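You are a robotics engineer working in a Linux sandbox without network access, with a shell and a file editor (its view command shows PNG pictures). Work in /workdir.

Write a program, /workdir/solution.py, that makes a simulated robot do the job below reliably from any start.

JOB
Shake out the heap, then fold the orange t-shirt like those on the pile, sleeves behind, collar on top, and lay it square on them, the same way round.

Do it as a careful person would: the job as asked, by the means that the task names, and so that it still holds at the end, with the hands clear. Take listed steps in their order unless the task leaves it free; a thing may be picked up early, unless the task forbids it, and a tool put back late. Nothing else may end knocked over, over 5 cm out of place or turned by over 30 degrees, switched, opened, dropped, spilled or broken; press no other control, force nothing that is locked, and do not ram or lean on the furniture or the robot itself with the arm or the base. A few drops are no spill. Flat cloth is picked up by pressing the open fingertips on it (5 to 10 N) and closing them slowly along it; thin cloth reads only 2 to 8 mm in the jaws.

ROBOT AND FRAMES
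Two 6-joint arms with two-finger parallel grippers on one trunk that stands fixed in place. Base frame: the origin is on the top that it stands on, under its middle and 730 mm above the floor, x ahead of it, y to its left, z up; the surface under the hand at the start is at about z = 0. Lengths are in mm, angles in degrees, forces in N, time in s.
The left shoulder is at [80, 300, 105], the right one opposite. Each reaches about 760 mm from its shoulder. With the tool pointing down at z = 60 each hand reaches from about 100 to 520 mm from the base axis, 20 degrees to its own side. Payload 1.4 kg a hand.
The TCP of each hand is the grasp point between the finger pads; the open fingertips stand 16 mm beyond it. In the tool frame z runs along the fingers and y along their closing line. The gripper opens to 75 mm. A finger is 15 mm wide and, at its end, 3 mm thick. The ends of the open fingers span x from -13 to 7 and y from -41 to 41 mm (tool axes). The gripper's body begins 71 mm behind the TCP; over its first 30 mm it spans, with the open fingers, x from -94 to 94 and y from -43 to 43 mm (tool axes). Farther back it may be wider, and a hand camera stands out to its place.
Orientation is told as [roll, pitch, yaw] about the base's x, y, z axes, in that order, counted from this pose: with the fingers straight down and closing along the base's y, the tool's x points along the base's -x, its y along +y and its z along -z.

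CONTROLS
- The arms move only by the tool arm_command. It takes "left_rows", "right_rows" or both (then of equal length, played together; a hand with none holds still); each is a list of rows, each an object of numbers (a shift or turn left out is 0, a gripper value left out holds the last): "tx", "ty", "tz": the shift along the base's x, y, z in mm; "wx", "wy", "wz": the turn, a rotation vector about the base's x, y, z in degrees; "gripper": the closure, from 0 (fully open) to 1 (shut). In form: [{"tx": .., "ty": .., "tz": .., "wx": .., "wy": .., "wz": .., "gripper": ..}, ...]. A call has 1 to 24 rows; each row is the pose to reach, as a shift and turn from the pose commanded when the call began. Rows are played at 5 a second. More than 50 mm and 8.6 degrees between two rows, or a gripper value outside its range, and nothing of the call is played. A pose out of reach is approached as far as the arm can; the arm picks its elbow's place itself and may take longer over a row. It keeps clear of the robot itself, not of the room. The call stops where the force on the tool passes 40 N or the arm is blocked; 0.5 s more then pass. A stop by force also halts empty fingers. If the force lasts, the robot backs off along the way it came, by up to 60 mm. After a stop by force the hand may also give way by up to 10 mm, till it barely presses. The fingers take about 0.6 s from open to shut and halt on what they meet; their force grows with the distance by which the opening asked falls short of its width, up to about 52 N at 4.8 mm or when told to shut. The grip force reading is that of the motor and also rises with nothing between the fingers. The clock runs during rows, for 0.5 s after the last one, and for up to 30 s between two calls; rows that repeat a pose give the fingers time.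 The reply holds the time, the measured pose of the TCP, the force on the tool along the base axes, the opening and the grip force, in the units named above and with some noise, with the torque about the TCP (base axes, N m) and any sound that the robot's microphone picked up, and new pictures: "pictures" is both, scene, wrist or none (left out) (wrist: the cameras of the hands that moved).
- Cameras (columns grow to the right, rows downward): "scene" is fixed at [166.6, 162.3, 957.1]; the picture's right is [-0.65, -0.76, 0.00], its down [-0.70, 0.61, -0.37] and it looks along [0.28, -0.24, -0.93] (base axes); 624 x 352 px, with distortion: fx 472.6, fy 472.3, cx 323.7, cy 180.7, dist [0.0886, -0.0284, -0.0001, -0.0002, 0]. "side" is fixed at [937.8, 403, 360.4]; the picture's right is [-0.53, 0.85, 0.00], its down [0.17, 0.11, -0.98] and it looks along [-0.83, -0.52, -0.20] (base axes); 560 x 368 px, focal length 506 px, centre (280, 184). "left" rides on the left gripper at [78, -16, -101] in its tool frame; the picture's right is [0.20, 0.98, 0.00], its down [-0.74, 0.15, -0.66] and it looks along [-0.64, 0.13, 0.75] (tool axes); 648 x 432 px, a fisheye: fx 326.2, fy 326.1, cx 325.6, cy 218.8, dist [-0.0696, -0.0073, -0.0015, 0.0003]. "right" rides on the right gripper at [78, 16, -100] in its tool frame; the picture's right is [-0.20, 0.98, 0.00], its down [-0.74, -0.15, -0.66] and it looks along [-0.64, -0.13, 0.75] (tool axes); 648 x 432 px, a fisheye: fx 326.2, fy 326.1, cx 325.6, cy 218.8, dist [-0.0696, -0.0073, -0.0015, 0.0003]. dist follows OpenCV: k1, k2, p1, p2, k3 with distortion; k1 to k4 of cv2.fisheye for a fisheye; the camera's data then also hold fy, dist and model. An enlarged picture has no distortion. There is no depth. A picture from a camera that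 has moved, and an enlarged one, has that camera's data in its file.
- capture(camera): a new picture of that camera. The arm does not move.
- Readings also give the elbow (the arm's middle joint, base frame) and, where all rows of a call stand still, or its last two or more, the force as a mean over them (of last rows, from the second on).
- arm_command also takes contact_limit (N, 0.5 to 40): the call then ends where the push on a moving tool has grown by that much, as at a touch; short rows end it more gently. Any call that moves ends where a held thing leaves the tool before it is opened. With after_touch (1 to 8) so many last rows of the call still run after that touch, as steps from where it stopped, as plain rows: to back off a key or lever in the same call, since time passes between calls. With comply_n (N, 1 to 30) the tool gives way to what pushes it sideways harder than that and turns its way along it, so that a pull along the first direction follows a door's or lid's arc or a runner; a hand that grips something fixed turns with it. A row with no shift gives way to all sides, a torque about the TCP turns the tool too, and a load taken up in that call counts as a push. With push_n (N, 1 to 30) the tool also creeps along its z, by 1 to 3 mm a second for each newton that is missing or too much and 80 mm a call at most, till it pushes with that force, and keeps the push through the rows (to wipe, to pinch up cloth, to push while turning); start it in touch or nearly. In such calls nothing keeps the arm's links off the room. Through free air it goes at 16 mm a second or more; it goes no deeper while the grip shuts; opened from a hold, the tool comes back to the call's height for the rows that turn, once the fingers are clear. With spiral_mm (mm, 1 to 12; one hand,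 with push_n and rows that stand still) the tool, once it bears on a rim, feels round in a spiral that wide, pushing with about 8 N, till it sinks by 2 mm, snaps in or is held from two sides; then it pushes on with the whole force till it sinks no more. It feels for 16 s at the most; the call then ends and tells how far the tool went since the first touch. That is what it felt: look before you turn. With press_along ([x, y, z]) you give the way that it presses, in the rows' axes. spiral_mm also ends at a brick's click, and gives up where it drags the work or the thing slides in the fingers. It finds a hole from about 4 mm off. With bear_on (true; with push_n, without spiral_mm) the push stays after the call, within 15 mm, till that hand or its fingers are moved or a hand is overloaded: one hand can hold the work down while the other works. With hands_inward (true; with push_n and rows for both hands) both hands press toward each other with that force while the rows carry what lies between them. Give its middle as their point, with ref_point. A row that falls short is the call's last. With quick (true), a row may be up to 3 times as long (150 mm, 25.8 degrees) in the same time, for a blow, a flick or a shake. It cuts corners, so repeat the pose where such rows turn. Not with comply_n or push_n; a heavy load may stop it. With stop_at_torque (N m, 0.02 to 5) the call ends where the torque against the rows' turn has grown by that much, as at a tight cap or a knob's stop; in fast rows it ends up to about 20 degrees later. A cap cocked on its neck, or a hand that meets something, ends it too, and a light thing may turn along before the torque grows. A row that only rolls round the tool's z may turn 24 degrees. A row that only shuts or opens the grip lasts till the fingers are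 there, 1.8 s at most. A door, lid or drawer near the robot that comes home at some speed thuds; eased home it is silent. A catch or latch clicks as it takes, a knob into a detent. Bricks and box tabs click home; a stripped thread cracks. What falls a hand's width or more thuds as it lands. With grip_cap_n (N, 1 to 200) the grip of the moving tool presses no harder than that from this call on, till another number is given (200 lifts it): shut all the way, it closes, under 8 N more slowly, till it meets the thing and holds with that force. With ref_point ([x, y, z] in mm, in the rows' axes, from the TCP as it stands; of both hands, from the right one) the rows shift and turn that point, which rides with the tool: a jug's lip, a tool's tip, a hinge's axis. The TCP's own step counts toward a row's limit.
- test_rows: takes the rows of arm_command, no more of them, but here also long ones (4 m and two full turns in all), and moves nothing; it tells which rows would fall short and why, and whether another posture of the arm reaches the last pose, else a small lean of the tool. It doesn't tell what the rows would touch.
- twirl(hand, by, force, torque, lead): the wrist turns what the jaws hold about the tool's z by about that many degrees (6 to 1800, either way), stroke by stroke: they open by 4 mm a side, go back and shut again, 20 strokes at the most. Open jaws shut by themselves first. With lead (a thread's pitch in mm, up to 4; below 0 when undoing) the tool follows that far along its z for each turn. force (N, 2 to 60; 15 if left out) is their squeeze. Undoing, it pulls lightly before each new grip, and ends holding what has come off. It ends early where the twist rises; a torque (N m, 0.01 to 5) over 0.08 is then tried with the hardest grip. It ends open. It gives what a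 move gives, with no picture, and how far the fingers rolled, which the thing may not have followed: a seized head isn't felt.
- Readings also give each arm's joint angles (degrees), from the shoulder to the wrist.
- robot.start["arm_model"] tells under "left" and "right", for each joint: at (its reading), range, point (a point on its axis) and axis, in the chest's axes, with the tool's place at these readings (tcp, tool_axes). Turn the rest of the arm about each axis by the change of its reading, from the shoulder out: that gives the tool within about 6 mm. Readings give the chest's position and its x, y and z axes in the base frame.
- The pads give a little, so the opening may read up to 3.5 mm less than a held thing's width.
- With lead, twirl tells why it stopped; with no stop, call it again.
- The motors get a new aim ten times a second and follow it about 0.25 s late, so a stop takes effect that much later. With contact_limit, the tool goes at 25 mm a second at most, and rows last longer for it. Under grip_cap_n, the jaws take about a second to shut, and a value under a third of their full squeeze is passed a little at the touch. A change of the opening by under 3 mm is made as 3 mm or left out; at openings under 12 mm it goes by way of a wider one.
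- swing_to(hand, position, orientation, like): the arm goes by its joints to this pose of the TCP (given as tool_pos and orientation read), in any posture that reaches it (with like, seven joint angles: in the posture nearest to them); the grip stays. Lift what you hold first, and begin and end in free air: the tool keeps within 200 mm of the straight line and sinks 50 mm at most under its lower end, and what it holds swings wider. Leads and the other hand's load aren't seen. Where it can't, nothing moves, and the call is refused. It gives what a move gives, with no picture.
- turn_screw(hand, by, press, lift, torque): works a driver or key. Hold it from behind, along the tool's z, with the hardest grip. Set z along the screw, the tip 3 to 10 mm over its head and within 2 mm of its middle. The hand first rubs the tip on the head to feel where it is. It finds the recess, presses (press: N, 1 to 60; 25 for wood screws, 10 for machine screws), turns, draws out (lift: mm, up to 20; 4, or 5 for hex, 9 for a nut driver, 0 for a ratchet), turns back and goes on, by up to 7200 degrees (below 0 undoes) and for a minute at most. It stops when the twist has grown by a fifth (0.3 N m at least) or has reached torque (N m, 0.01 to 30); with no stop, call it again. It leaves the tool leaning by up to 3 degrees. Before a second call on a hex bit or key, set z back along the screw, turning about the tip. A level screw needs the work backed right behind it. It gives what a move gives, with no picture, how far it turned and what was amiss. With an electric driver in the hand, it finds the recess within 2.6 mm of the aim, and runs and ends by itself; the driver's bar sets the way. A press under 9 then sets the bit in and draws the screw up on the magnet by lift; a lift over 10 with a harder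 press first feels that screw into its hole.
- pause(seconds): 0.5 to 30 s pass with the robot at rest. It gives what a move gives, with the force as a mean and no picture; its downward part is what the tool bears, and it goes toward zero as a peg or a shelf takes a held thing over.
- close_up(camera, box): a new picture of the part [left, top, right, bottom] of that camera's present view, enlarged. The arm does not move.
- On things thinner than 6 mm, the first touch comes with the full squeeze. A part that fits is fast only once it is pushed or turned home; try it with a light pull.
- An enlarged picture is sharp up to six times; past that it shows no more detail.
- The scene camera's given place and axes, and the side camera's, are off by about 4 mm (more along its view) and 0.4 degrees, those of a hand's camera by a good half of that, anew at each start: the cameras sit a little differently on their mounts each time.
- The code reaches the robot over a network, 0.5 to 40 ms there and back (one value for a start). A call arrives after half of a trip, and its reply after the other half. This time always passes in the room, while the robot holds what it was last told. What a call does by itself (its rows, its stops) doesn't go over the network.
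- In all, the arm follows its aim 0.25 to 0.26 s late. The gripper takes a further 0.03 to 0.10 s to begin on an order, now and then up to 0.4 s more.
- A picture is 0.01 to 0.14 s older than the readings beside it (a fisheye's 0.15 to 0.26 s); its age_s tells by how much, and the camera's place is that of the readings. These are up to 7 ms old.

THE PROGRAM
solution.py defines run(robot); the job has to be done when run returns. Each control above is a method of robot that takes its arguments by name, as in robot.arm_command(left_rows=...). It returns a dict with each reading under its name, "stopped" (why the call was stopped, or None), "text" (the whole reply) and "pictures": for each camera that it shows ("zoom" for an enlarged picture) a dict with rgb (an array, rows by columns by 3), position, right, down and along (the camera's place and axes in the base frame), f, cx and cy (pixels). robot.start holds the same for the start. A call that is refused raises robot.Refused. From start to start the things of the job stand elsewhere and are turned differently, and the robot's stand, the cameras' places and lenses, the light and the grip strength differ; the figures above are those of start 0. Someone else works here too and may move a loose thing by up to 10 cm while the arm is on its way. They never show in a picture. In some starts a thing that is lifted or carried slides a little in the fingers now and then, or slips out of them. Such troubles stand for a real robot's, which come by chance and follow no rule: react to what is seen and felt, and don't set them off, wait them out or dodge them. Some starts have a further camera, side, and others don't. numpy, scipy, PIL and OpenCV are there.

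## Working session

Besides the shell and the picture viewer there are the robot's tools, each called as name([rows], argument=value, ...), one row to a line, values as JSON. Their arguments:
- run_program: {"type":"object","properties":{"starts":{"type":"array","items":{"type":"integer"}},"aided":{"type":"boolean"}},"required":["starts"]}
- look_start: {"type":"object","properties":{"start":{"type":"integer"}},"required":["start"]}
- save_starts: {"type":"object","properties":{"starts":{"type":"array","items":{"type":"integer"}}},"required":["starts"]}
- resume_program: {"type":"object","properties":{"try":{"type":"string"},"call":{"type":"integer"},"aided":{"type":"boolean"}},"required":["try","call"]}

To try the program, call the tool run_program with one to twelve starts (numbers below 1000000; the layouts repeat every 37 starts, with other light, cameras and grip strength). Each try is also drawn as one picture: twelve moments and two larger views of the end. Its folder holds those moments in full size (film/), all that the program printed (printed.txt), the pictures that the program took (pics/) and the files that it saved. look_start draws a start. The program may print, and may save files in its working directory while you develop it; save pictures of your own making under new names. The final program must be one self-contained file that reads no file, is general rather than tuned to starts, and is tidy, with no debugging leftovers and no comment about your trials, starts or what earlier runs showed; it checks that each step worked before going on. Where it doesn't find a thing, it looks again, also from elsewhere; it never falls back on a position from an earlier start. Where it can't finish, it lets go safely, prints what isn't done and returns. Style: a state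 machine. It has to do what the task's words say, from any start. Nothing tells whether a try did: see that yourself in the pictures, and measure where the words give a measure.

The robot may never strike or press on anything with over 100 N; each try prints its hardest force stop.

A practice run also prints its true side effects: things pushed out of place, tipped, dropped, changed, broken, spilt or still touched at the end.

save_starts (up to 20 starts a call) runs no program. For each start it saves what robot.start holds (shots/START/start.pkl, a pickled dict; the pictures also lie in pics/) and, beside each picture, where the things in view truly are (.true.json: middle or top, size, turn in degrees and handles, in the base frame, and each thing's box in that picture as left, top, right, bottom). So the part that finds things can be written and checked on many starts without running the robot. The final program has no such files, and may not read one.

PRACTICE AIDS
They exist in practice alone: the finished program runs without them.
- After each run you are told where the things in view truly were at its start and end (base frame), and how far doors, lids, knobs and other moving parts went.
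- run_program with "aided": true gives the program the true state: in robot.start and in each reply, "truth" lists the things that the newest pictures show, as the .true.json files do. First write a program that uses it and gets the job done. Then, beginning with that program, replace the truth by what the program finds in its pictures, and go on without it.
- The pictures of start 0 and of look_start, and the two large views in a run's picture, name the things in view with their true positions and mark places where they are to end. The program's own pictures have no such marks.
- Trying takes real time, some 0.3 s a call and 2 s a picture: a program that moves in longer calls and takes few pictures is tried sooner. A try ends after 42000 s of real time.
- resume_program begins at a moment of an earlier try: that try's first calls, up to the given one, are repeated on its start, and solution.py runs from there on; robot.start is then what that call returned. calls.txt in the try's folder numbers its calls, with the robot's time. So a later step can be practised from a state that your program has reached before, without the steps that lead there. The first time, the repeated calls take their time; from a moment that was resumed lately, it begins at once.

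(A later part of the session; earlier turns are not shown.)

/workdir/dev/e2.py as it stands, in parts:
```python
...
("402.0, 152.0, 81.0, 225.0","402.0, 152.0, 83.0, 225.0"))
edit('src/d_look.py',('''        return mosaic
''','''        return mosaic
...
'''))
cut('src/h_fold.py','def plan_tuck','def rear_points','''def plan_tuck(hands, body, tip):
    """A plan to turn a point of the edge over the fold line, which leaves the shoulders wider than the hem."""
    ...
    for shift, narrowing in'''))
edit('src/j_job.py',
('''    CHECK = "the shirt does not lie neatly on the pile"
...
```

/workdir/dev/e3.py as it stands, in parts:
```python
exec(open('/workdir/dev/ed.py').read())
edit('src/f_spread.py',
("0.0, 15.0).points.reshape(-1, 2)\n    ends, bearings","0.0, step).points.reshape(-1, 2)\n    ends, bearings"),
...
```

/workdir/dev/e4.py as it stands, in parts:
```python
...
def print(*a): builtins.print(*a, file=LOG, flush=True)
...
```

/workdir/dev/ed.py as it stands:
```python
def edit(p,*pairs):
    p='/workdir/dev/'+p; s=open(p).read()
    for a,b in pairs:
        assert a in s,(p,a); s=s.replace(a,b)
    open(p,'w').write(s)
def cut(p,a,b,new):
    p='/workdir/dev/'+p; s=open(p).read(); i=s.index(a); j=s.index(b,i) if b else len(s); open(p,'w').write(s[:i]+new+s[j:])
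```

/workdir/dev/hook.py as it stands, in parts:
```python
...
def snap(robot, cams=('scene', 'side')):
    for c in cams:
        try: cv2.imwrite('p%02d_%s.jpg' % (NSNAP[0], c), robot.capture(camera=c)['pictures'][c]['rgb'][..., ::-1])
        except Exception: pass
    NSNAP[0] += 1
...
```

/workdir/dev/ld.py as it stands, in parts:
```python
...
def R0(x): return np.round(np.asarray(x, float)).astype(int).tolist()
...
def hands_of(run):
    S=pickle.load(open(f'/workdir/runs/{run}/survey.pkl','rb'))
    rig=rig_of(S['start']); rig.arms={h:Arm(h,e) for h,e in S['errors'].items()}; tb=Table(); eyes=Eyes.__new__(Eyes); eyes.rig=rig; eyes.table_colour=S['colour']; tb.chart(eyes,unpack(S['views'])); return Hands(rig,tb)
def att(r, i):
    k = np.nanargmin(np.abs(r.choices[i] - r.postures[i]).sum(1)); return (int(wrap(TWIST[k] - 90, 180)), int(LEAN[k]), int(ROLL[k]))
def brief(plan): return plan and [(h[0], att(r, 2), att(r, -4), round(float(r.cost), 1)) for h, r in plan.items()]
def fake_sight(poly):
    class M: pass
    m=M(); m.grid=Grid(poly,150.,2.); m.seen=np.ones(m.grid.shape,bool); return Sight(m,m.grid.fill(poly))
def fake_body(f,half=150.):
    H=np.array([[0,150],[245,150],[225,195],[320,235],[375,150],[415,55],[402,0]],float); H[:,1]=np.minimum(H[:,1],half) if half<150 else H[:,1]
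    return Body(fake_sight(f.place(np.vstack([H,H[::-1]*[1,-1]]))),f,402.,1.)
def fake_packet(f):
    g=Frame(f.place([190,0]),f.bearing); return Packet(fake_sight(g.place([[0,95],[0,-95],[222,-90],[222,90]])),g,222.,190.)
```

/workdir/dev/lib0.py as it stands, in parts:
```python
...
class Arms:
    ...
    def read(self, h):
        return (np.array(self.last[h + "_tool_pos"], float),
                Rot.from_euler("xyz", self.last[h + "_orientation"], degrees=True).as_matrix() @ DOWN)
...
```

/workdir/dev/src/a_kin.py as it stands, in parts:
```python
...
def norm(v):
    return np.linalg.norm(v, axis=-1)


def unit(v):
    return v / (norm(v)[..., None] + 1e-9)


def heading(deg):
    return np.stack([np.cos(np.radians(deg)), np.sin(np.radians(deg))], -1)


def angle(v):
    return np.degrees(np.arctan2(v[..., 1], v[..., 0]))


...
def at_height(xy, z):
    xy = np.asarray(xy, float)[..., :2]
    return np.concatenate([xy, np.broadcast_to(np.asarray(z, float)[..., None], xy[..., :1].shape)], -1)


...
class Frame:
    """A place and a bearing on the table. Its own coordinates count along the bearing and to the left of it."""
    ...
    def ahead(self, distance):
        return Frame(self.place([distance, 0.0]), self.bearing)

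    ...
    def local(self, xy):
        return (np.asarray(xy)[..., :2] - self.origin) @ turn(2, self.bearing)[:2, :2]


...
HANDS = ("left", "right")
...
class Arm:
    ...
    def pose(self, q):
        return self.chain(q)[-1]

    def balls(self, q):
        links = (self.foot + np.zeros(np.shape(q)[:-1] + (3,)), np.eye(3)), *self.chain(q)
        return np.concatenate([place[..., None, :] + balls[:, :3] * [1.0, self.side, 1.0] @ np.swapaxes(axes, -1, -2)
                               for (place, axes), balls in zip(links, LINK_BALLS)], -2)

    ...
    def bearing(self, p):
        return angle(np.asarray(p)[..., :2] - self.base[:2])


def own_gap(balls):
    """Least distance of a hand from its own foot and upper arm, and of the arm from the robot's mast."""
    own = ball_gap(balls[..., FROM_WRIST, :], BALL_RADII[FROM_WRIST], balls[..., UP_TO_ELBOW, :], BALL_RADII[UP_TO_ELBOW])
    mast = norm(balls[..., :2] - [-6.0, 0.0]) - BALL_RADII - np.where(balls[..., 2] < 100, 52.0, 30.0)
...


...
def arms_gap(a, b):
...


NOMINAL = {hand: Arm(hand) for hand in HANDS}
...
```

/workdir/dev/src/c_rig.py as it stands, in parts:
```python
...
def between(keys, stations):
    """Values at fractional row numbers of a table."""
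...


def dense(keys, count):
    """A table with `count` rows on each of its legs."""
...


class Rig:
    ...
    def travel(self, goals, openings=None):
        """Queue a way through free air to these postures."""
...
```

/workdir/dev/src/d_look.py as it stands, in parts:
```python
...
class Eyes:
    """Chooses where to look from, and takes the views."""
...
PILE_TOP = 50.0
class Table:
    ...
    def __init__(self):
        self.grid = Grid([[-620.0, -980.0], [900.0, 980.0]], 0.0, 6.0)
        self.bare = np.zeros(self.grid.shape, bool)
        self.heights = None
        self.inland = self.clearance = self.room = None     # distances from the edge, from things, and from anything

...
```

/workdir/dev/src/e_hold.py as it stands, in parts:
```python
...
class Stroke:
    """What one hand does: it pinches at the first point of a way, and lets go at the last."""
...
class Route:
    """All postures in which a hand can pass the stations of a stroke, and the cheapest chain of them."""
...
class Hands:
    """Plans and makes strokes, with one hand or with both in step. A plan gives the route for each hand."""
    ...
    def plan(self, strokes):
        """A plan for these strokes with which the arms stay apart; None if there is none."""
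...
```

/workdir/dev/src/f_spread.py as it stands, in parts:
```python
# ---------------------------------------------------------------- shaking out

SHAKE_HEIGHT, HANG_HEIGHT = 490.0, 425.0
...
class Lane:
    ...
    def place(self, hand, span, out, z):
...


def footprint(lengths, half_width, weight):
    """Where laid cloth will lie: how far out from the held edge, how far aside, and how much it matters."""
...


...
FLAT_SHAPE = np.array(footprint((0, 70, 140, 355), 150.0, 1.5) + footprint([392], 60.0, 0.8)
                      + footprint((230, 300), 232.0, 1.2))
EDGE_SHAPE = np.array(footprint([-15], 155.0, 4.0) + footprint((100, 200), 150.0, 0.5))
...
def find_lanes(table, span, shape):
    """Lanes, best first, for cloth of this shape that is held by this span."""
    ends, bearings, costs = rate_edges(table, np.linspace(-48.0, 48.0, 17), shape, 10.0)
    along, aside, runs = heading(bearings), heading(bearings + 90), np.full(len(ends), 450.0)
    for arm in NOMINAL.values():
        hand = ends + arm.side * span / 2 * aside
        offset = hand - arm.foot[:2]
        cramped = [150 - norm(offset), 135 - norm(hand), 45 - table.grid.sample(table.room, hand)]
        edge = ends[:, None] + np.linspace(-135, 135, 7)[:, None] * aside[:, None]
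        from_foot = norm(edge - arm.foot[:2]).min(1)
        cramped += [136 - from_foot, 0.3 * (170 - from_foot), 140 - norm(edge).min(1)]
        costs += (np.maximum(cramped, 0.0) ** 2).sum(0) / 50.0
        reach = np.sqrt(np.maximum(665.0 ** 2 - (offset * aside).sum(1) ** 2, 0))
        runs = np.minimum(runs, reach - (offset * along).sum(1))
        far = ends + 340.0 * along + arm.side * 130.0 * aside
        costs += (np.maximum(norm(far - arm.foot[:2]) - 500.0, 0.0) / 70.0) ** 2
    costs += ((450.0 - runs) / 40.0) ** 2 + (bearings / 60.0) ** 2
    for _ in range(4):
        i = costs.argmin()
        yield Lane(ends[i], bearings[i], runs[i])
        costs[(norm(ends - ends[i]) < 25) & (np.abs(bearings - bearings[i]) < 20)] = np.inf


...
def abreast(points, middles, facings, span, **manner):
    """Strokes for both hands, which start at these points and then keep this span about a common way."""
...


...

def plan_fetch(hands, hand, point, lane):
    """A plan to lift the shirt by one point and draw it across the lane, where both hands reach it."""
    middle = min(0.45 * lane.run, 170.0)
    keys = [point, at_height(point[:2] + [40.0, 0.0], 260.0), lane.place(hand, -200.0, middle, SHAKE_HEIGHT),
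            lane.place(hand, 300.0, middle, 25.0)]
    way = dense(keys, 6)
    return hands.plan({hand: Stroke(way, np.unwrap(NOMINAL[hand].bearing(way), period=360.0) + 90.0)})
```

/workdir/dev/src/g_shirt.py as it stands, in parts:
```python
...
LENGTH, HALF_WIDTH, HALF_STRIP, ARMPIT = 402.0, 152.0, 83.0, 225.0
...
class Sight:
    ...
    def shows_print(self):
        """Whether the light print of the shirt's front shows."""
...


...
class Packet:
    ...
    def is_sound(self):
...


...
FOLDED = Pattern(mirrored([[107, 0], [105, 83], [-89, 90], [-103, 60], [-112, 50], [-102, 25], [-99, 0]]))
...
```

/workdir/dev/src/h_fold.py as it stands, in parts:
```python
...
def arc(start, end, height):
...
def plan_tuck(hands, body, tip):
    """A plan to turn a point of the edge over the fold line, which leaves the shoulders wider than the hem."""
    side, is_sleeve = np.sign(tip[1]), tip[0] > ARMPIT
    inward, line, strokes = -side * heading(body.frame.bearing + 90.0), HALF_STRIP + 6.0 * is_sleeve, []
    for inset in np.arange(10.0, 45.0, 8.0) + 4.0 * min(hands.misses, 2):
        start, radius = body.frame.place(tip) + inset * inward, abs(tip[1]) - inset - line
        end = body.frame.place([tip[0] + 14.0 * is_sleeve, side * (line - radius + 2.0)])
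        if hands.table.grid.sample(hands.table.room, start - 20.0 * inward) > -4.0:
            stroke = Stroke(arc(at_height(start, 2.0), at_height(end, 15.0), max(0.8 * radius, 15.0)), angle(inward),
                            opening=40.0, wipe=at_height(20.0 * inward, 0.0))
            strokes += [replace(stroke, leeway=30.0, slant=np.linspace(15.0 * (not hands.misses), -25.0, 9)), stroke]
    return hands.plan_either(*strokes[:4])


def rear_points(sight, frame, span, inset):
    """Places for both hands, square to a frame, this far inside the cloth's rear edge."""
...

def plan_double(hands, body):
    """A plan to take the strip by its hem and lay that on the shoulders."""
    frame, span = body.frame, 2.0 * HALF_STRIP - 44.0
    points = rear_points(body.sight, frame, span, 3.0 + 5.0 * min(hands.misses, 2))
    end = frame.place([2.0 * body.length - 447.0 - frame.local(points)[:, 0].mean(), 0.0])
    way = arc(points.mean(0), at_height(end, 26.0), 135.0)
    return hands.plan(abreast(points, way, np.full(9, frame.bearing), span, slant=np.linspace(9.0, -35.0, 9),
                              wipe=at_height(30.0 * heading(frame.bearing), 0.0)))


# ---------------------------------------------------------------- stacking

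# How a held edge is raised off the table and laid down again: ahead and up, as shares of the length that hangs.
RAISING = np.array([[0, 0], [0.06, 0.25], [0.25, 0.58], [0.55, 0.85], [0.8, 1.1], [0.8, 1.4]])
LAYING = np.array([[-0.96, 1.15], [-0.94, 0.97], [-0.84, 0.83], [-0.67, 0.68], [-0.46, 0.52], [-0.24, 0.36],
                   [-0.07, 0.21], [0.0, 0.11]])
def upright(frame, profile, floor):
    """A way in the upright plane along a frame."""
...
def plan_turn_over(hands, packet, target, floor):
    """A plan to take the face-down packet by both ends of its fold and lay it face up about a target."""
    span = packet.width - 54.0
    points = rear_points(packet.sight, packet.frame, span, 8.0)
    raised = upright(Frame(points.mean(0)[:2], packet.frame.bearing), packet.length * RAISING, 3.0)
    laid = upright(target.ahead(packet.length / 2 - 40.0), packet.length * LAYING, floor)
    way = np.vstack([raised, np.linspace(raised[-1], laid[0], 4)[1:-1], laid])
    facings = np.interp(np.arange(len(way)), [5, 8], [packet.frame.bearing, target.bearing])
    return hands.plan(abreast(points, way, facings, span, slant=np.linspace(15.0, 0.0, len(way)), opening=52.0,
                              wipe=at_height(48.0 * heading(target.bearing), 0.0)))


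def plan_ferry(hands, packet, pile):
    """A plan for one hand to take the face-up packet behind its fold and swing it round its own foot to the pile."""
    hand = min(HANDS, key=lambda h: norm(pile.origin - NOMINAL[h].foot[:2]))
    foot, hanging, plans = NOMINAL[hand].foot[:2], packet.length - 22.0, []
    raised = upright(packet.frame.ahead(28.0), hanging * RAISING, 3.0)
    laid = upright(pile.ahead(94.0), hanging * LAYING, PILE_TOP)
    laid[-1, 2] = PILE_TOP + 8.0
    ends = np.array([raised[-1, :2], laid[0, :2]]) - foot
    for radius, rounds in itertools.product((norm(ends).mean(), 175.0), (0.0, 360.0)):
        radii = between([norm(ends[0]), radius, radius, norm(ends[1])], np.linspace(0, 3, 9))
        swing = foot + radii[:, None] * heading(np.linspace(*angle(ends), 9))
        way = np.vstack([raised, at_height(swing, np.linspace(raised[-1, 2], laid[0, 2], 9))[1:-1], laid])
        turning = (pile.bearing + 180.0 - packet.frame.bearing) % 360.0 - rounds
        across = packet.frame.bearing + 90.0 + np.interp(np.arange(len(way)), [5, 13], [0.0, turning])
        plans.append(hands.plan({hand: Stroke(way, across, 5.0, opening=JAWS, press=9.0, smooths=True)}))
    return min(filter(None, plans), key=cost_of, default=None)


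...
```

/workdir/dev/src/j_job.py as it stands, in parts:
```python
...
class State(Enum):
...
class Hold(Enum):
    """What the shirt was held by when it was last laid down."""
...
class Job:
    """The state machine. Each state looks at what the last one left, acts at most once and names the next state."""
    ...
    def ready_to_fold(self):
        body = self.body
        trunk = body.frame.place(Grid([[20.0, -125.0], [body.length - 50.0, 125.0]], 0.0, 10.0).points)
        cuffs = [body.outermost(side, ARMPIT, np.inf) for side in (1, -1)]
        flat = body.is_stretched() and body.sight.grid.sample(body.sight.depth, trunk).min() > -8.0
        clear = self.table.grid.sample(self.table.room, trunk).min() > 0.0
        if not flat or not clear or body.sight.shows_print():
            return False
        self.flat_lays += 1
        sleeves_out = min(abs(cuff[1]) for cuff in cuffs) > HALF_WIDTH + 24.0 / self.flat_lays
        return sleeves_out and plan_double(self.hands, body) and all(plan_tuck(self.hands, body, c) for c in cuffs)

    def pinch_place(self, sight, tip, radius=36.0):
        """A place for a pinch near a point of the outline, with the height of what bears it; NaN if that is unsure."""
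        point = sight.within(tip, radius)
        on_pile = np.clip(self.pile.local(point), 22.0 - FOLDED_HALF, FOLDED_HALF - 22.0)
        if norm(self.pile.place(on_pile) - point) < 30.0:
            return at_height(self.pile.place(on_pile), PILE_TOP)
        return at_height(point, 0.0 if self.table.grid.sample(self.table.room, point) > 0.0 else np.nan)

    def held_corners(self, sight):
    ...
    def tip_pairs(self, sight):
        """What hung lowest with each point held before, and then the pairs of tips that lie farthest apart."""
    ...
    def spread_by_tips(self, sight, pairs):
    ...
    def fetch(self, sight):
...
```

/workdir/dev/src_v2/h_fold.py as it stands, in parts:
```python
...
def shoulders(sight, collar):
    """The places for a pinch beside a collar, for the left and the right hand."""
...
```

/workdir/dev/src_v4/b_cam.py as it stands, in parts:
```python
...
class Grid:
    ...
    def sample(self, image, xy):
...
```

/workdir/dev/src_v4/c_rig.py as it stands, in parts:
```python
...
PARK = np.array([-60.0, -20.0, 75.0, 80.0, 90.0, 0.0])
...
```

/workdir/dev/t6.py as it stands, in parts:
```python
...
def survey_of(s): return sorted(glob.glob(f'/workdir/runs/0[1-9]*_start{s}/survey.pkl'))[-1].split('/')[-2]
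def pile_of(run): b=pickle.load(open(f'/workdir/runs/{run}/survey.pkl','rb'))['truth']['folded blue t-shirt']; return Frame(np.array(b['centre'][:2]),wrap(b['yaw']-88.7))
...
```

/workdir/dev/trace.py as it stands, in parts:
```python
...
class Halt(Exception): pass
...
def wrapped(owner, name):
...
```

```bash
cd /workdir && cat > dev/t18.py <<'EOF'
__name__='x'; exec(open('/workdir/dev/t6.py').read())
r=survey_of(18); H=hands_of(r); pile=pile_of(r); print(pile); l=next(find_lanes(H.table,275.,FLAT_SHAPE)); f=Frame(l.end-22*heading(l.bearing),l.bearing); P=fake_packet(f)
old=Hands.keep_apart
def ka(self,plan):
    r=old(self,plan)
    if len(plan['left'].postures)>7:
        print(R0(arms_gap(*[self.rig.arms[h].balls(dense(plan[h].postures,2)) for h in HANDS])))
        for h,o in plan.items():
            ps=dense(o.postures,2); pl=o.arm.pose(ps)[0]; print(h,o.is_sound(),R0(norm(pl-dense(pl[::2],2))[1::2]),R0(own_gap(o.arm.balls(ps))),[att(o,i) for i in range(len(o.postures))])
    return r
Hands.keep_apart=ka
oi=Route.__init__
def ri(self,*a):
    oi(self,*a); print(a[1],self.cost,np.isfinite(self.costs).sum(1))
Route.__init__=ri
print(plan_turn_over(H,P,pile,PILE_TOP))
EOF
python3 dev/t18.py
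```

```text
Frame(origin=array([334., 204.]), bearing=10.300000000000011)
left 0.2764717348927875 [1008  592  141  309  309  309]
right 0.0 [758 662 224 449 449 449]
left inf [1008  592  141  755 1008  961  910  854  947  527    0    4   47  258  594  721  704  643  628  735  810]
right 3.8422638972005703 [ 758  662  224  733  770  860 1001  964  965  925  742  764  844  990 1012  916  619  434  335  543  774]
None
```

```bash
cd /workdir && cat > dev/e4.py <<'EOF'
exec(open('/workdir/dev/ed.py').read())
cut('src/h_fold.py','def plan_double','# ------','''def plan_double(hands, body):
    """A plan to take the strip by its hem and lay that on the shoulders."""
    frame = body.frame
    for span in 2.0 * HALF_STRIP - np.array([44.0, 34.0, 24.0]):
        points = rear_points(body.sight, frame, span, 3.0 + 5.0 * min(hands.misses, 2))
        end = frame.place([2.0 * body.length - 447.0 - frame.local(points)[:, 0].mean(), 0.0])
        way = arc(points.mean(0), at_height(end, 26.0), 135.0)
        if plan := hands.plan(abreast(points, way, np.full(9, frame.bearing), span, slant=np.linspace(9.0, -35.0, 9),
                                      wipe=at_height(30.0 * heading(frame.bearing), 0.0))):
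            return plan
    return None


''')
cut('src/h_fold.py','    laid = upright(target.ahead(packet','def plan_ferry','''    for run in packet.length - np.array([0.0, 35.0, 60.0]):
        laid = upright(target.ahead(packet.length / 2 - 40.0), np.maximum(packet.length * LAYING, -run), floor)
        way = np.vstack([raised, np.linspace(raised[-1], laid[0], 4)[1:-1], laid])
        facings = np.interp(np.arange(len(way)), [5, 8], [packet.frame.bearing, target.bearing])
        if plan := hands.plan(abreast(points, way, facings, span, slant=np.linspace(15.0, 0.0, len(way)),
                                      opening=52.0, wipe=at_height(48.0 * heading(target.bearing), 0.0))):
            return plan
    return None


''')
edit('src/f_spread.py',("footprint((230, 300), 232.0, 1.2))","footprint((230, 300), 232.0, 1.2) + footprint([330], 195.0, 0.8))"))
EOF
python3 dev/e4.py; time OMP_NUM_THREADS=1 python3 dev/t17.py 18 8 22 26 34 7| sort -n; cat dev/tfake.py
```

```text
7 ........ ........ ........ ........ ........
8 ....D... ........ ........ ........ ........
18 ........ ........ ........ ...t.... ........
22 ........ ........ ........ .t...... .t......
26 ........ ........ ........ ........ ........
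34 ....D... ........ ........ ........ ........
import sys,os; sys.path.insert(0,'/workdir/dev'); from fake import *
os.chdir('/tmp/w'); exec(compile(open('/workdir/solution.py').read(),'/workdir/solution.py','exec'))
def rect(t): return np.array(t['centre'][:2])+np.array([[1,1],[1,-1],[-1,-1],[-1,1]])*t['size'][:2]/2@turn(2,t['yaw'])[:2,:2].T
s=int(sys.argv[1]); f=Painter(globals(),s,[]); T={t['name']:t for t in f.start['truth']}; o=T['orange t-shirt']; shirt=np.array(o['corners'])[:,:2]
if len(sys.argv)>2:
    H=np.array([[0,150],[245,145],[225,195],[320,235],[375,150],[400,55],[390,0]],float); shirt=np.vstack([H,H[::-1]*[1,-1]])+[190,-200]
    o.update(own_corners=[[130,-100,0],[130,-400,0],[450,-15,0],[450,-485,0]],neck=[520,-250,0],lies_open=1)
f.polys=[([[-150,420],[650,420],[650,-800],[-150,-800]],(140,168,146)),(rect(T['linen board']),(120,95,70)),(rect(T['small wash basket']),(170,150,100)),(shirt,(170,90,55))]
for k in PATIENCE: PATIENCE[k]=3
run(f); print("".join(l[:200] for l in open("log.txt") if not l.startswith(("  #","LOOK"))))
real	1m22.644s
user	2m37.860s
sys	0m1.180s
```

```bash
cd /workdir && python3 - <<'EOF'
s=open('dev/t18.py').read().replace("print(plan_turn_over(H,P,pile,PILE_TOP))","")
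exec(s)
for s in (8,34):
    r=survey_of(s); H=hands_of(r); R=np.random.default_rng(s); l=next(find_lanes(H.table,275.,FLAT_SHAPE)); f=Frame(l.end-22*heading(l.bearing)+R.normal(0,8,2),l.bearing+R.normal(0,4)); print(f); print(plan_double(H,fake_body(f)))
EOF
```

```text
Frame(origin=array([334., 204.]), bearing=10.300000000000011)
Frame(origin=array([ 164.6, -295.3]), bearing=np.float64(6.555573165740052))
left 1.124527290448343 [611 332  49 179 179 179]
right 4.7522146344696115 [ 42 189   4  94  94  94]
left 1.124527290448343 [620 338  52 185 185 185]
right 5.045687596397739 [ 63 201   4  95  95  95]
left 10.883045315523326 [620 338  52 457 716 930 915 872 728 503 167 136 307 494]
right 7.215806353939315 [  63  201    4  291  435  650  791  877  994 1026  648  587  869 1037]
[34, 42, 42, 20, 12, 16, 38, 46, 41, 42, 37, 34, 37, 43, 54, 66, 78, 61, 45, 40, 36, 40, 47, 47, 47, 52, 61]
left True [2, 5, 2, 1, 3, 4, 3, 4, 1, 1, 1, 1, 6] [110, 109, 108, 106, 101, 108, 113, 118, 123, 131, 139, 147, 147, 147, 147, 147, 147, 147, 147, 147, 147, 147, 147, 147, 147, 147, 147] [(-60, 40, -15), (-60, 40, -15), (-60, 30, 0), (-60, 30, -15), (-60, 20, -30), (-60, 10, -30), (-60, 10, -30), (-60, 0, -45), (-60, 0, -60), (-60, -10, -60), (-60, -20, -60), (-60, -20, -60), (-60, -20, -60), (-60, -20, -75)]
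right True [4, 0, 1, 3, 1, 3, 1, 3, 1, 2, 2, 0, 3] [33, 34, 32, 25, 21, 30, 43, 63, 79, 101, 121, 142, 147, 147, 147, 147, 147, 147, 147, 147, 147, 147, 147, 147, 147, 147, 147] [(15, 0, -15), (15, 10, -15), (15, 0, -15), (15, 10, 0), (15, 0, 0), (15, 0, 15), (15, 0, 15), (15, 0, 30), (15, 0, 30), (15, -10, 30), (15, -10, 30), (15, -10, 45), (15, -10, 45), (15, -10, 45)]
[34, 42, 42, 20, 12, 16, 38, 34, 36, 47, 58, 42, 32, 30, 32, 31, 32, 32, 43, 41, 35, 42, 41, 42, 46, 43, 49]
right True [4, 0, 1, 2, 1, 1, 2, 3, 1, 2, 2, 0, 2] [33, 34, 32, 25, 21, 30, 43, 64, 81, 103, 121, 140, 147, 147, 147, 147, 147, 147, 147, 147, 147, 147, 147, 147, 147, 147, 147] [(15, 0, -15), (15, 10, -15), (15, 0, -15), (15, 10, 0), (15, 10, 0), (15, 10, 15), (15, 10, 30), (15, 0, 30), (15, 0, 30), (15, -10, 30), (15, -10, 30), (15, 0, 45), (15, 0, 45), (15, -10, 45)]
left True [2, 5, 2, 4, 1, 2, 1, 3, 7, 1, 2, 1, 4] [110, 109, 108, 106, 101, 108, 113, 120, 127, 133, 139, 147, 147, 147, 147, 147, 147, 147, 147, 147, 147, 147, 147, 147, 147, 147, 147] [(-60, 40, -15), (-60, 40, -15), (-60, 30, 0), (-60, 30, -15), (-60, 20, -15), (-60, 10, -30), (-45, 10, -30), (-45, 0, -45), (-45, 0, -45), (-45, 0, -60), (-45, -10, -60), (-45, -10, -60), (-45, 0, -60), (-45, -10, -75)]
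left 1.1311729136554742 [617 346  56 191 191 191]
right 4.664711339073521 [ 78 207   7  99  99  99]
None
Frame(origin=array([ 210.6, -311.1]), bearing=np.float64(40.29609275985498))
left 3.7468861289988427 [562 268  22 121 121 121]
right 1.0 [491 418  71 197 197 197]
left 3.8232712620841065 [561 273  22 124 124 124]
right 1.0 [525 427  72 200 200 200]
left 3.8955596135217703 [560 273  24 128 128 128]
right 2.25 [544 433  69 198 198 198]
None
```

```bash
cd /workdir && cat > dev/e5.py <<'EOF'
exec(open('/workdir/dev/ed.py').read())
edit('src/d_look.py',("        self.heights = None\n","        self.heights, self.awkward_lanes = None, []\n"))
edit('src/f_spread.py',("    for _ in range(4):\n        i = costs.argmin()","""    for lane in table.awkward_lanes:
        costs += 5.0 * np.exp(-(norm(ends - lane.end) / 40.0) ** 2 - ((bearings - lane.bearing) / 12.0) ** 2)
    for _ in range(4):
        i = costs.argmin()"""))
edit('src/h_fold.py',("np.arange(10.0, 45.0, 8.0)","np.arange(10.0, 60.0, 8.0)"))
cut('src/j_job.py','        clear = self.table.grid.sample(self.table.room, trunk)','    def pinch_place','''        if not flat or body.sight.shows_print():
            return False
        self.flat_lays += 1
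        if min(abs(cuff[1]) for cuff in cuffs) < HALF_WIDTH + 24.0 / self.flat_lays:
            return False
        clear = self.table.grid.sample(self.table.room, trunk).min() > 0.0
        if clear and plan_double(self.hands, body) and all(plan_tuck(self.hands, body, cuff) for cuff in cuffs):
            return True
        if self.hold is Hold.HEM:
            self.table.awkward_lanes.append(self.lane)
        return False

''')
edit('src/j_job.py',('''        return at_height(point, 0.0 if self.table.grid.sample(self.table.room, point) > 0.0 else np.nan)
''','''        distances = norm(sight.points - point) + 1000.0 * (self.table.grid.sample(self.table.room, sight.points) < 12.0)
        return at_height(sight.points[distances.argmin()], 0.0 if distances.min() < 45.0 else np.nan)
'''))
EOF
python3 dev/e5.py; cat > dev/x1.py <<'EOF'
CAP = 7600
@wrapped(Job, 'square_up')
def _(old, self):
    r = old(self)
    if r is not State.SQUARE_UP: snap(SPY[0])
    if r is State.SHAKE_OUT and time.time() - SPY[0].t0 > 6500: raise Halt('checked')
    return r
EOF
python3 dev/build.py trace,x1; mkdir -p /tmp/w; python3 dev/tfake.py 0 | tail -12;  python3 dev/tfake.py 31 flat | tail -12; python3 dev/tfake.py 4 | tail -8; python3 dev/tfake.py 25 | tail -8
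```

```text
Not done: the shirt is not shaken out flat.
PILE [430, 169] 16.8 ('truth at', [1, 0], 1.2)
STATE survey -> SHAKE_OUT call 80 t 82 real 4 cpu 6.4
PINCH [('r', (15, -20, 0), (15, -10, 0), 6.5), ('l', (-15, -40, 0), (-15, 0, 0), 9.2)]
PINCH [('r', (-15, 10, 0), (-15, 0, 0), 5.4), ('l', (0, -30, 0), (0, 0, 0), 6.6)]
PINCH [('r', (-15, 10, 0), (-15, 0, 0), 5.4), ('l', (0, -30, 0), (0, 0, 0), 6.6)]

Not done: the shirt's sides are not folded in.
PILE [430, 248] 0.6 ('truth at', [0, 0], 0.4)
STATE survey -> SHAKE_OUT call 80 t 82 real 5 cpu 6.6
BODY [188, -200] 0 len 392 k 1.9 [150, 148, 147, 147, 193, 215, 234] [150, 148, 147, 147, 195, 217, 234]
STATE shake_out -> FOLD_SIDES call 88 t 91 real 6 cpu 1.9
BODY [188, -200] 0 len 392 k 1.9 [150, 148, 147, 147, 193, 215, 234] [150, 148, 147, 147, 195, 217, 234]
PINCH [('r', (0, 0, 0), (0, 0, 0), 0.3)]
BODY [190, -199] 0 len 389 k 2.0 [149, 147, 147, 147, 193, 216, 234] [149, 147, 145, 145, 193, 214, 232]
PINCH [('r', (0, 0, 0), (0, 0, 0), 0.2)]
BODY [190, -199] 0 len 389 k 2.0 [149, 147, 147, 147, 193, 216, 234] [149, 147, 145, 145, 193, 214, 232]
PINCH [('r', (0, 0, 0), (0, 0, 0), 0.2)]

Not done: the shirt is not shaken out flat.
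PILE [-118, 259] 92.0 ('truth at', [0, 0], 0.0)
STATE survey -> SHAKE_OUT call 78 t 77 real 4 cpu 6.3
PINCH [('l', (15, -20, 0), (15, 20, 0), 6.3), ('r', (0, -10, 0), (0, 0, 0), 4.7)]
PINCH [('l', (60, -20, 0), (45, 10, 0), 18.3), ('r', (30, -40, 0), (30, 0, 15), 11.5)]
PINCH [('l', (60, -20, 0), (45, 10, 0), 18.3), ('r', (30, -40, 0), (30, 0, 15), 11.5)]

Looking again, because the shirt or the pile is not in sight.
Looking again, because the shirt or the pile is not in sight.
Looking again, because the shirt or the pile is not in sight.
Not done: the things have not been found.
SETBACK survey the shirt or the pile is not in sight
SETBACK survey the shirt or the pile is not in sight
SETBACK survey the shirt or the pile is not in sight
```

```bash
cd /workdir && cat > dev/t19.py <<'EOF'
__name__='x'; exec(open('/workdir/dev/t6.py').read())
H=hands_of('031_start41'); rig=H.rig; eyes=Eyes(rig); far=eyes.postures[eyes.postures[:,0]>90]; bad=0; t0=time.time()
for q in far:
    for a,b in ((PARK,q),(q,eyes.postures[rig.random.integers(1000)])):
        rig.aim={'left':a,'right':PARK}; rig.queue=[]
        try: rig.travel({'left':b})
        except Setback: bad+=1
print(len(far),bad,time.time()-t0)
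# taking the shirt off the pile again
for s in (4,25,30,32,6,17,0,18):
    r=survey_of(s); H=hands_of(r); pile=pile_of(r); j=Job.__new__(Job); j.hands=H; j.table=H.table; j.pile=pile; j.rig=H.rig; j.hold=Hold.NONE; j.around=np.zeros((1,2))
    sight=fake_sight(pile.place(FOLDED.points[:60])); j.lay=lambda *a:print(s,'tips',brief(a[1])); j.make=lambda p,*a:print(s,'fetch',brief(p),R0([o.stroke.way[::3] for o in p.values()]))
    try: j.spread_by_tips(sight,j.tip_pairs(sight)) or j.fetch(sight)
    except Setback as e: print(s,e)
EOF
python3 dev/t19.py
```

```text
58 0 7.771235942840576
4 fetch [('l', (0, 0, 0), (0, 0, 0), 3.4)] [[[-147, 170, 50], [-127, 170, 155], [-107, 170, 260], [112, 111, 375], [331, 52, 490], [369, 171, 258], [408, 290, 25]]]
25 fetch [('l', (0, 0, 0), (0, 0, 0), 3.5)] [[[-228, 219, 50], [-208, 219, 155], [-188, 219, 260], [74, 98, 375], [335, -23, 490], [361, 99, 258], [387, 221, 25]]]
30 fetch [('l', (0, 0, 0), (0, 0, 0), 3.8)] [[[-86, 180, 50], [-66, 180, 155], [-46, 180, 260], [152, 67, 375], [349, -47, 490], [362, 77, 258], [375, 201, 25]]]
32 the shirt is out of reach
6 fetch [('r', (0, 0, 0), (0, 0, 0), 3.5)] [[[193, -470, 50], [213, -470, 155], [233, -470, 260], [289, -239, 375], [345, -7, 490], [371, -129, 258], [397, -251, 25]]]
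17 fetch [('r', (0, 0, 0), (0, 0, 0), 3.8)] [[[122, -491, 50], [142, -491, 155], [162, -491, 260], [255, -227, 375], [349, 37, 490], [362, -87, 258], [375, -211, 25]]]
0 tips [('l', (0, 0, 0), (0, 0, 0), 4.1), ('r', (75, -50, 0), (60, 0, 0), 18.0)]
18 tips [('l', (15, 0, 0), (15, 10, 0), 5.3), ('r', (-15, -10, 0), (-15, 0, 0), 4.9)]
```

```bash
cd /workdir && cat > dev/e6.py <<'EOF'
exec(open('/workdir/dev/ed.py').read())
cut('src/f_spread.py','def plan_fetch',None,'''def swings(hand, start, end):
    """Ways between two points round a hand's own foot: a wide one, and one that passes inside the mast."""
    foot = NOMINAL[hand].foot[:2]
    ends = np.array([start[:2], end[:2]]) - foot
    for radius in (norm(ends).mean(), 175.0):
        radii = between([norm(ends[0]), radius, radius, norm(ends[1])], np.linspace(0, 3, 9))
        places = foot + radii[:, None] * heading(np.linspace(*angle(ends), 9))
        yield at_height(places, np.linspace(start[2], end[2], 9))[1:-1]


def plan_fetch(hands, hand, point, lane):
    """A plan to lift the shirt by one point and draw it across the lane, where both hands reach it."""
    foot, middle = NOMINAL[hand].foot[:2], min(0.45 * lane.run, 170.0)
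    aloft = foot + unit(point[:2] - foot) * np.clip(norm(point[:2] - foot), 210.0, 450.0)
    raised = np.linspace(point, at_height(aloft, HANG_HEIGHT), 7)
    laid = np.linspace(lane.place(hand, -200.0, middle, SHAKE_HEIGHT), lane.place(hand, 300.0, middle, 25.0), 7)
    for swing in swings(hand, raised[-1], laid[0]):
        way = np.vstack([raised, swing, laid])
        if plan := hands.plan({hand: Stroke(way, NOMINAL[hand].bearing(way) + 90.0)}):
            return plan
    return None


''')
cut('src/h_fold.py','    foot, hanging, plans','        turning =','''    hanging, plans = packet.length - 22.0, []
    raised = upright(packet.frame.ahead(28.0), hanging * RAISING, 3.0)
    laid = upright(pile.ahead(94.0), hanging * LAYING, PILE_TOP)
    laid[-1, 2] = PILE_TOP + 8.0
    for swing, rounds in itertools.product(swings(hand, raised[-1], laid[0]), (0.0, 360.0)):
        way = np.vstack([raised, swing, laid])
''')
EOF
python3 dev/e6.py; python3 dev/t19.py | cut -c1-200; python3 dev/t6.py 4 32; python3 dev/build.py trace,x1; python3 dev/tfake.py 0 | tail -3
```

```text
58 0 8.290326595306396
4 fetch [('l', (60, 10, 0), (60, 0, 0), 10.5)] [[[-101, 349, 50], [-121, 355, 238], [-141, 361, 425], [80, 588, 449], [364, 348, 474], [344, 92, 412], [382, 211, 180]]]
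25 fetch [('l', (-15, 0, 0), (-15, 0, 0), 5.8)] [[[-228, 219, 50], [-228, 219, 238], [-228, 219, 425], [-31, 150, 449], [108, 68, 474], [344, 18, 412], [370, 140, 180]]]
30 fetch [('l', (15, 0, 0), (15, 0, 0), 6.0)] [[[-86, 180, 50], [-94, 174, 238], [-102, 167, 425], [10, 132, 449], [132, 67, 474], [353, -6, 412], [366, 119, 180]]]
32 fetch [('l', (-30, 10, 0), (-30, 0, 0), 7.5)] [[[-106, 404, 50], [-112, 408, 238], [-118, 411, 425], [148, 605, 449], [404, 299, 474], [344, 18, 412], [370, 140, 180]]]
6 fetch [('r', (0, 0, 0), (0, 0, 0), 5.5)] [[[193, -470, 50], [193, -470, 238], [193, -470, 425], [362, -383, 449], [374, -178, 474], [354, -48, 412], [380, -170, 180]]]
17 fetch [('r', (0, 0, 0), (0, 0, 0), 5.6)] [[[122, -491, 50], [124, -495, 238], [125, -500, 425], [353, -445, 449], [397, -183, 474], [353, -4, 412], [366, -129, 180]]]
0 tips [('l', (0, 0, 0), (0, 0, 0), 4.1), ('r', (75, -50, 0), (60, 0, 0), 18.0)]
18 tips [('l', (15, 0, 0), (15, 10, 0), 5.3), ('r', (-15, -10, 0), (-15, 0, 0), 4.9)]
32 [140, 20] 24 450 [4, 1, 2, 5] 16 None ([438, 153], 204, [('l', (0, 0, 0), (0, 0, 0), 3.0)], 1) ['l', 'l', 'l', 'l'] inland 13 clear 23
4 [170, 220] -36 450 [1, 1, 3, 2] 34 None ([434, 28], 144, [('l', (0, -20, 0), (30, 20, 15), 16.2)], 1) ['l', 'rl', 'l', 'l'] inland 75 clear -9
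PINCH [('r', (-15, 10, 0), (-15, 0, 0), 5.4), ('l', (0, -30, 0), (0, 0, 0), 6.6)]
PINCH [('r', (-15, 10, 0), (-15, 0, 0), 5.4), ('l', (0, -30, 0), (0, 0, 0), 6.6)]
```

```bash
cd /workdir && python3 - <<'EOF'
exec(open('/workdir/dev/ed.py').read())
edit('src/f_spread.py',("""        if plan := hands.plan({hand: Stroke(way, NOMINAL""","""        over_table = hands.table.grid.sample(hands.table.inland, way).min() > 20.0
        if plan := over_table and hands.plan({hand: Stroke(way, NOMINAL"""))
EOF
python3 dev/t19.py | cut -c1-100; python3 dev/build.py trace,x1
```

```text
58 0 7.782828092575073
4 fetch [('l', (30, 10, 0), (-30, 0, 0), 13.0)] [[[-50, 282, 50], [-99, 274, 238], [-147, 266, 425],
25 fetch [('l', (-15, 0, 0), (-15, 0, 0), 5.8)] [[[-228, 219, 50], [-228, 219, 238], [-228, 219, 425
30 fetch [('l', (15, 0, 0), (15, 0, 0), 6.0)] [[[-86, 180, 50], [-94, 174, 238], [-102, 167, 425], [
32 fetch [('l', (15, 0, 0), (-15, 0, 0), 10.8)] [[[25, 492, 50], [23, 499, 238], [22, 507, 425], [18
6 fetch [('r', (0, 0, 0), (0, 0, 0), 5.5)] [[[193, -470, 50], [193, -470, 238], [193, -470, 425], [3
17 fetch [('r', (0, 0, 0), (0, 0, 0), 5.6)] [[[122, -491, 50], [124, -495, 238], [125, -500, 425], [
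0 tips [('l', (0, 0, 0), (0, 0, 0), 4.1), ('r', (75, -50, 0), (60, 0, 0), 18.0)]
18 tips [('l', (15, 0, 0), (15, 10, 0), 5.3), ('r', (-15, -10, 0), (-15, 0, 0), 4.9)]
```

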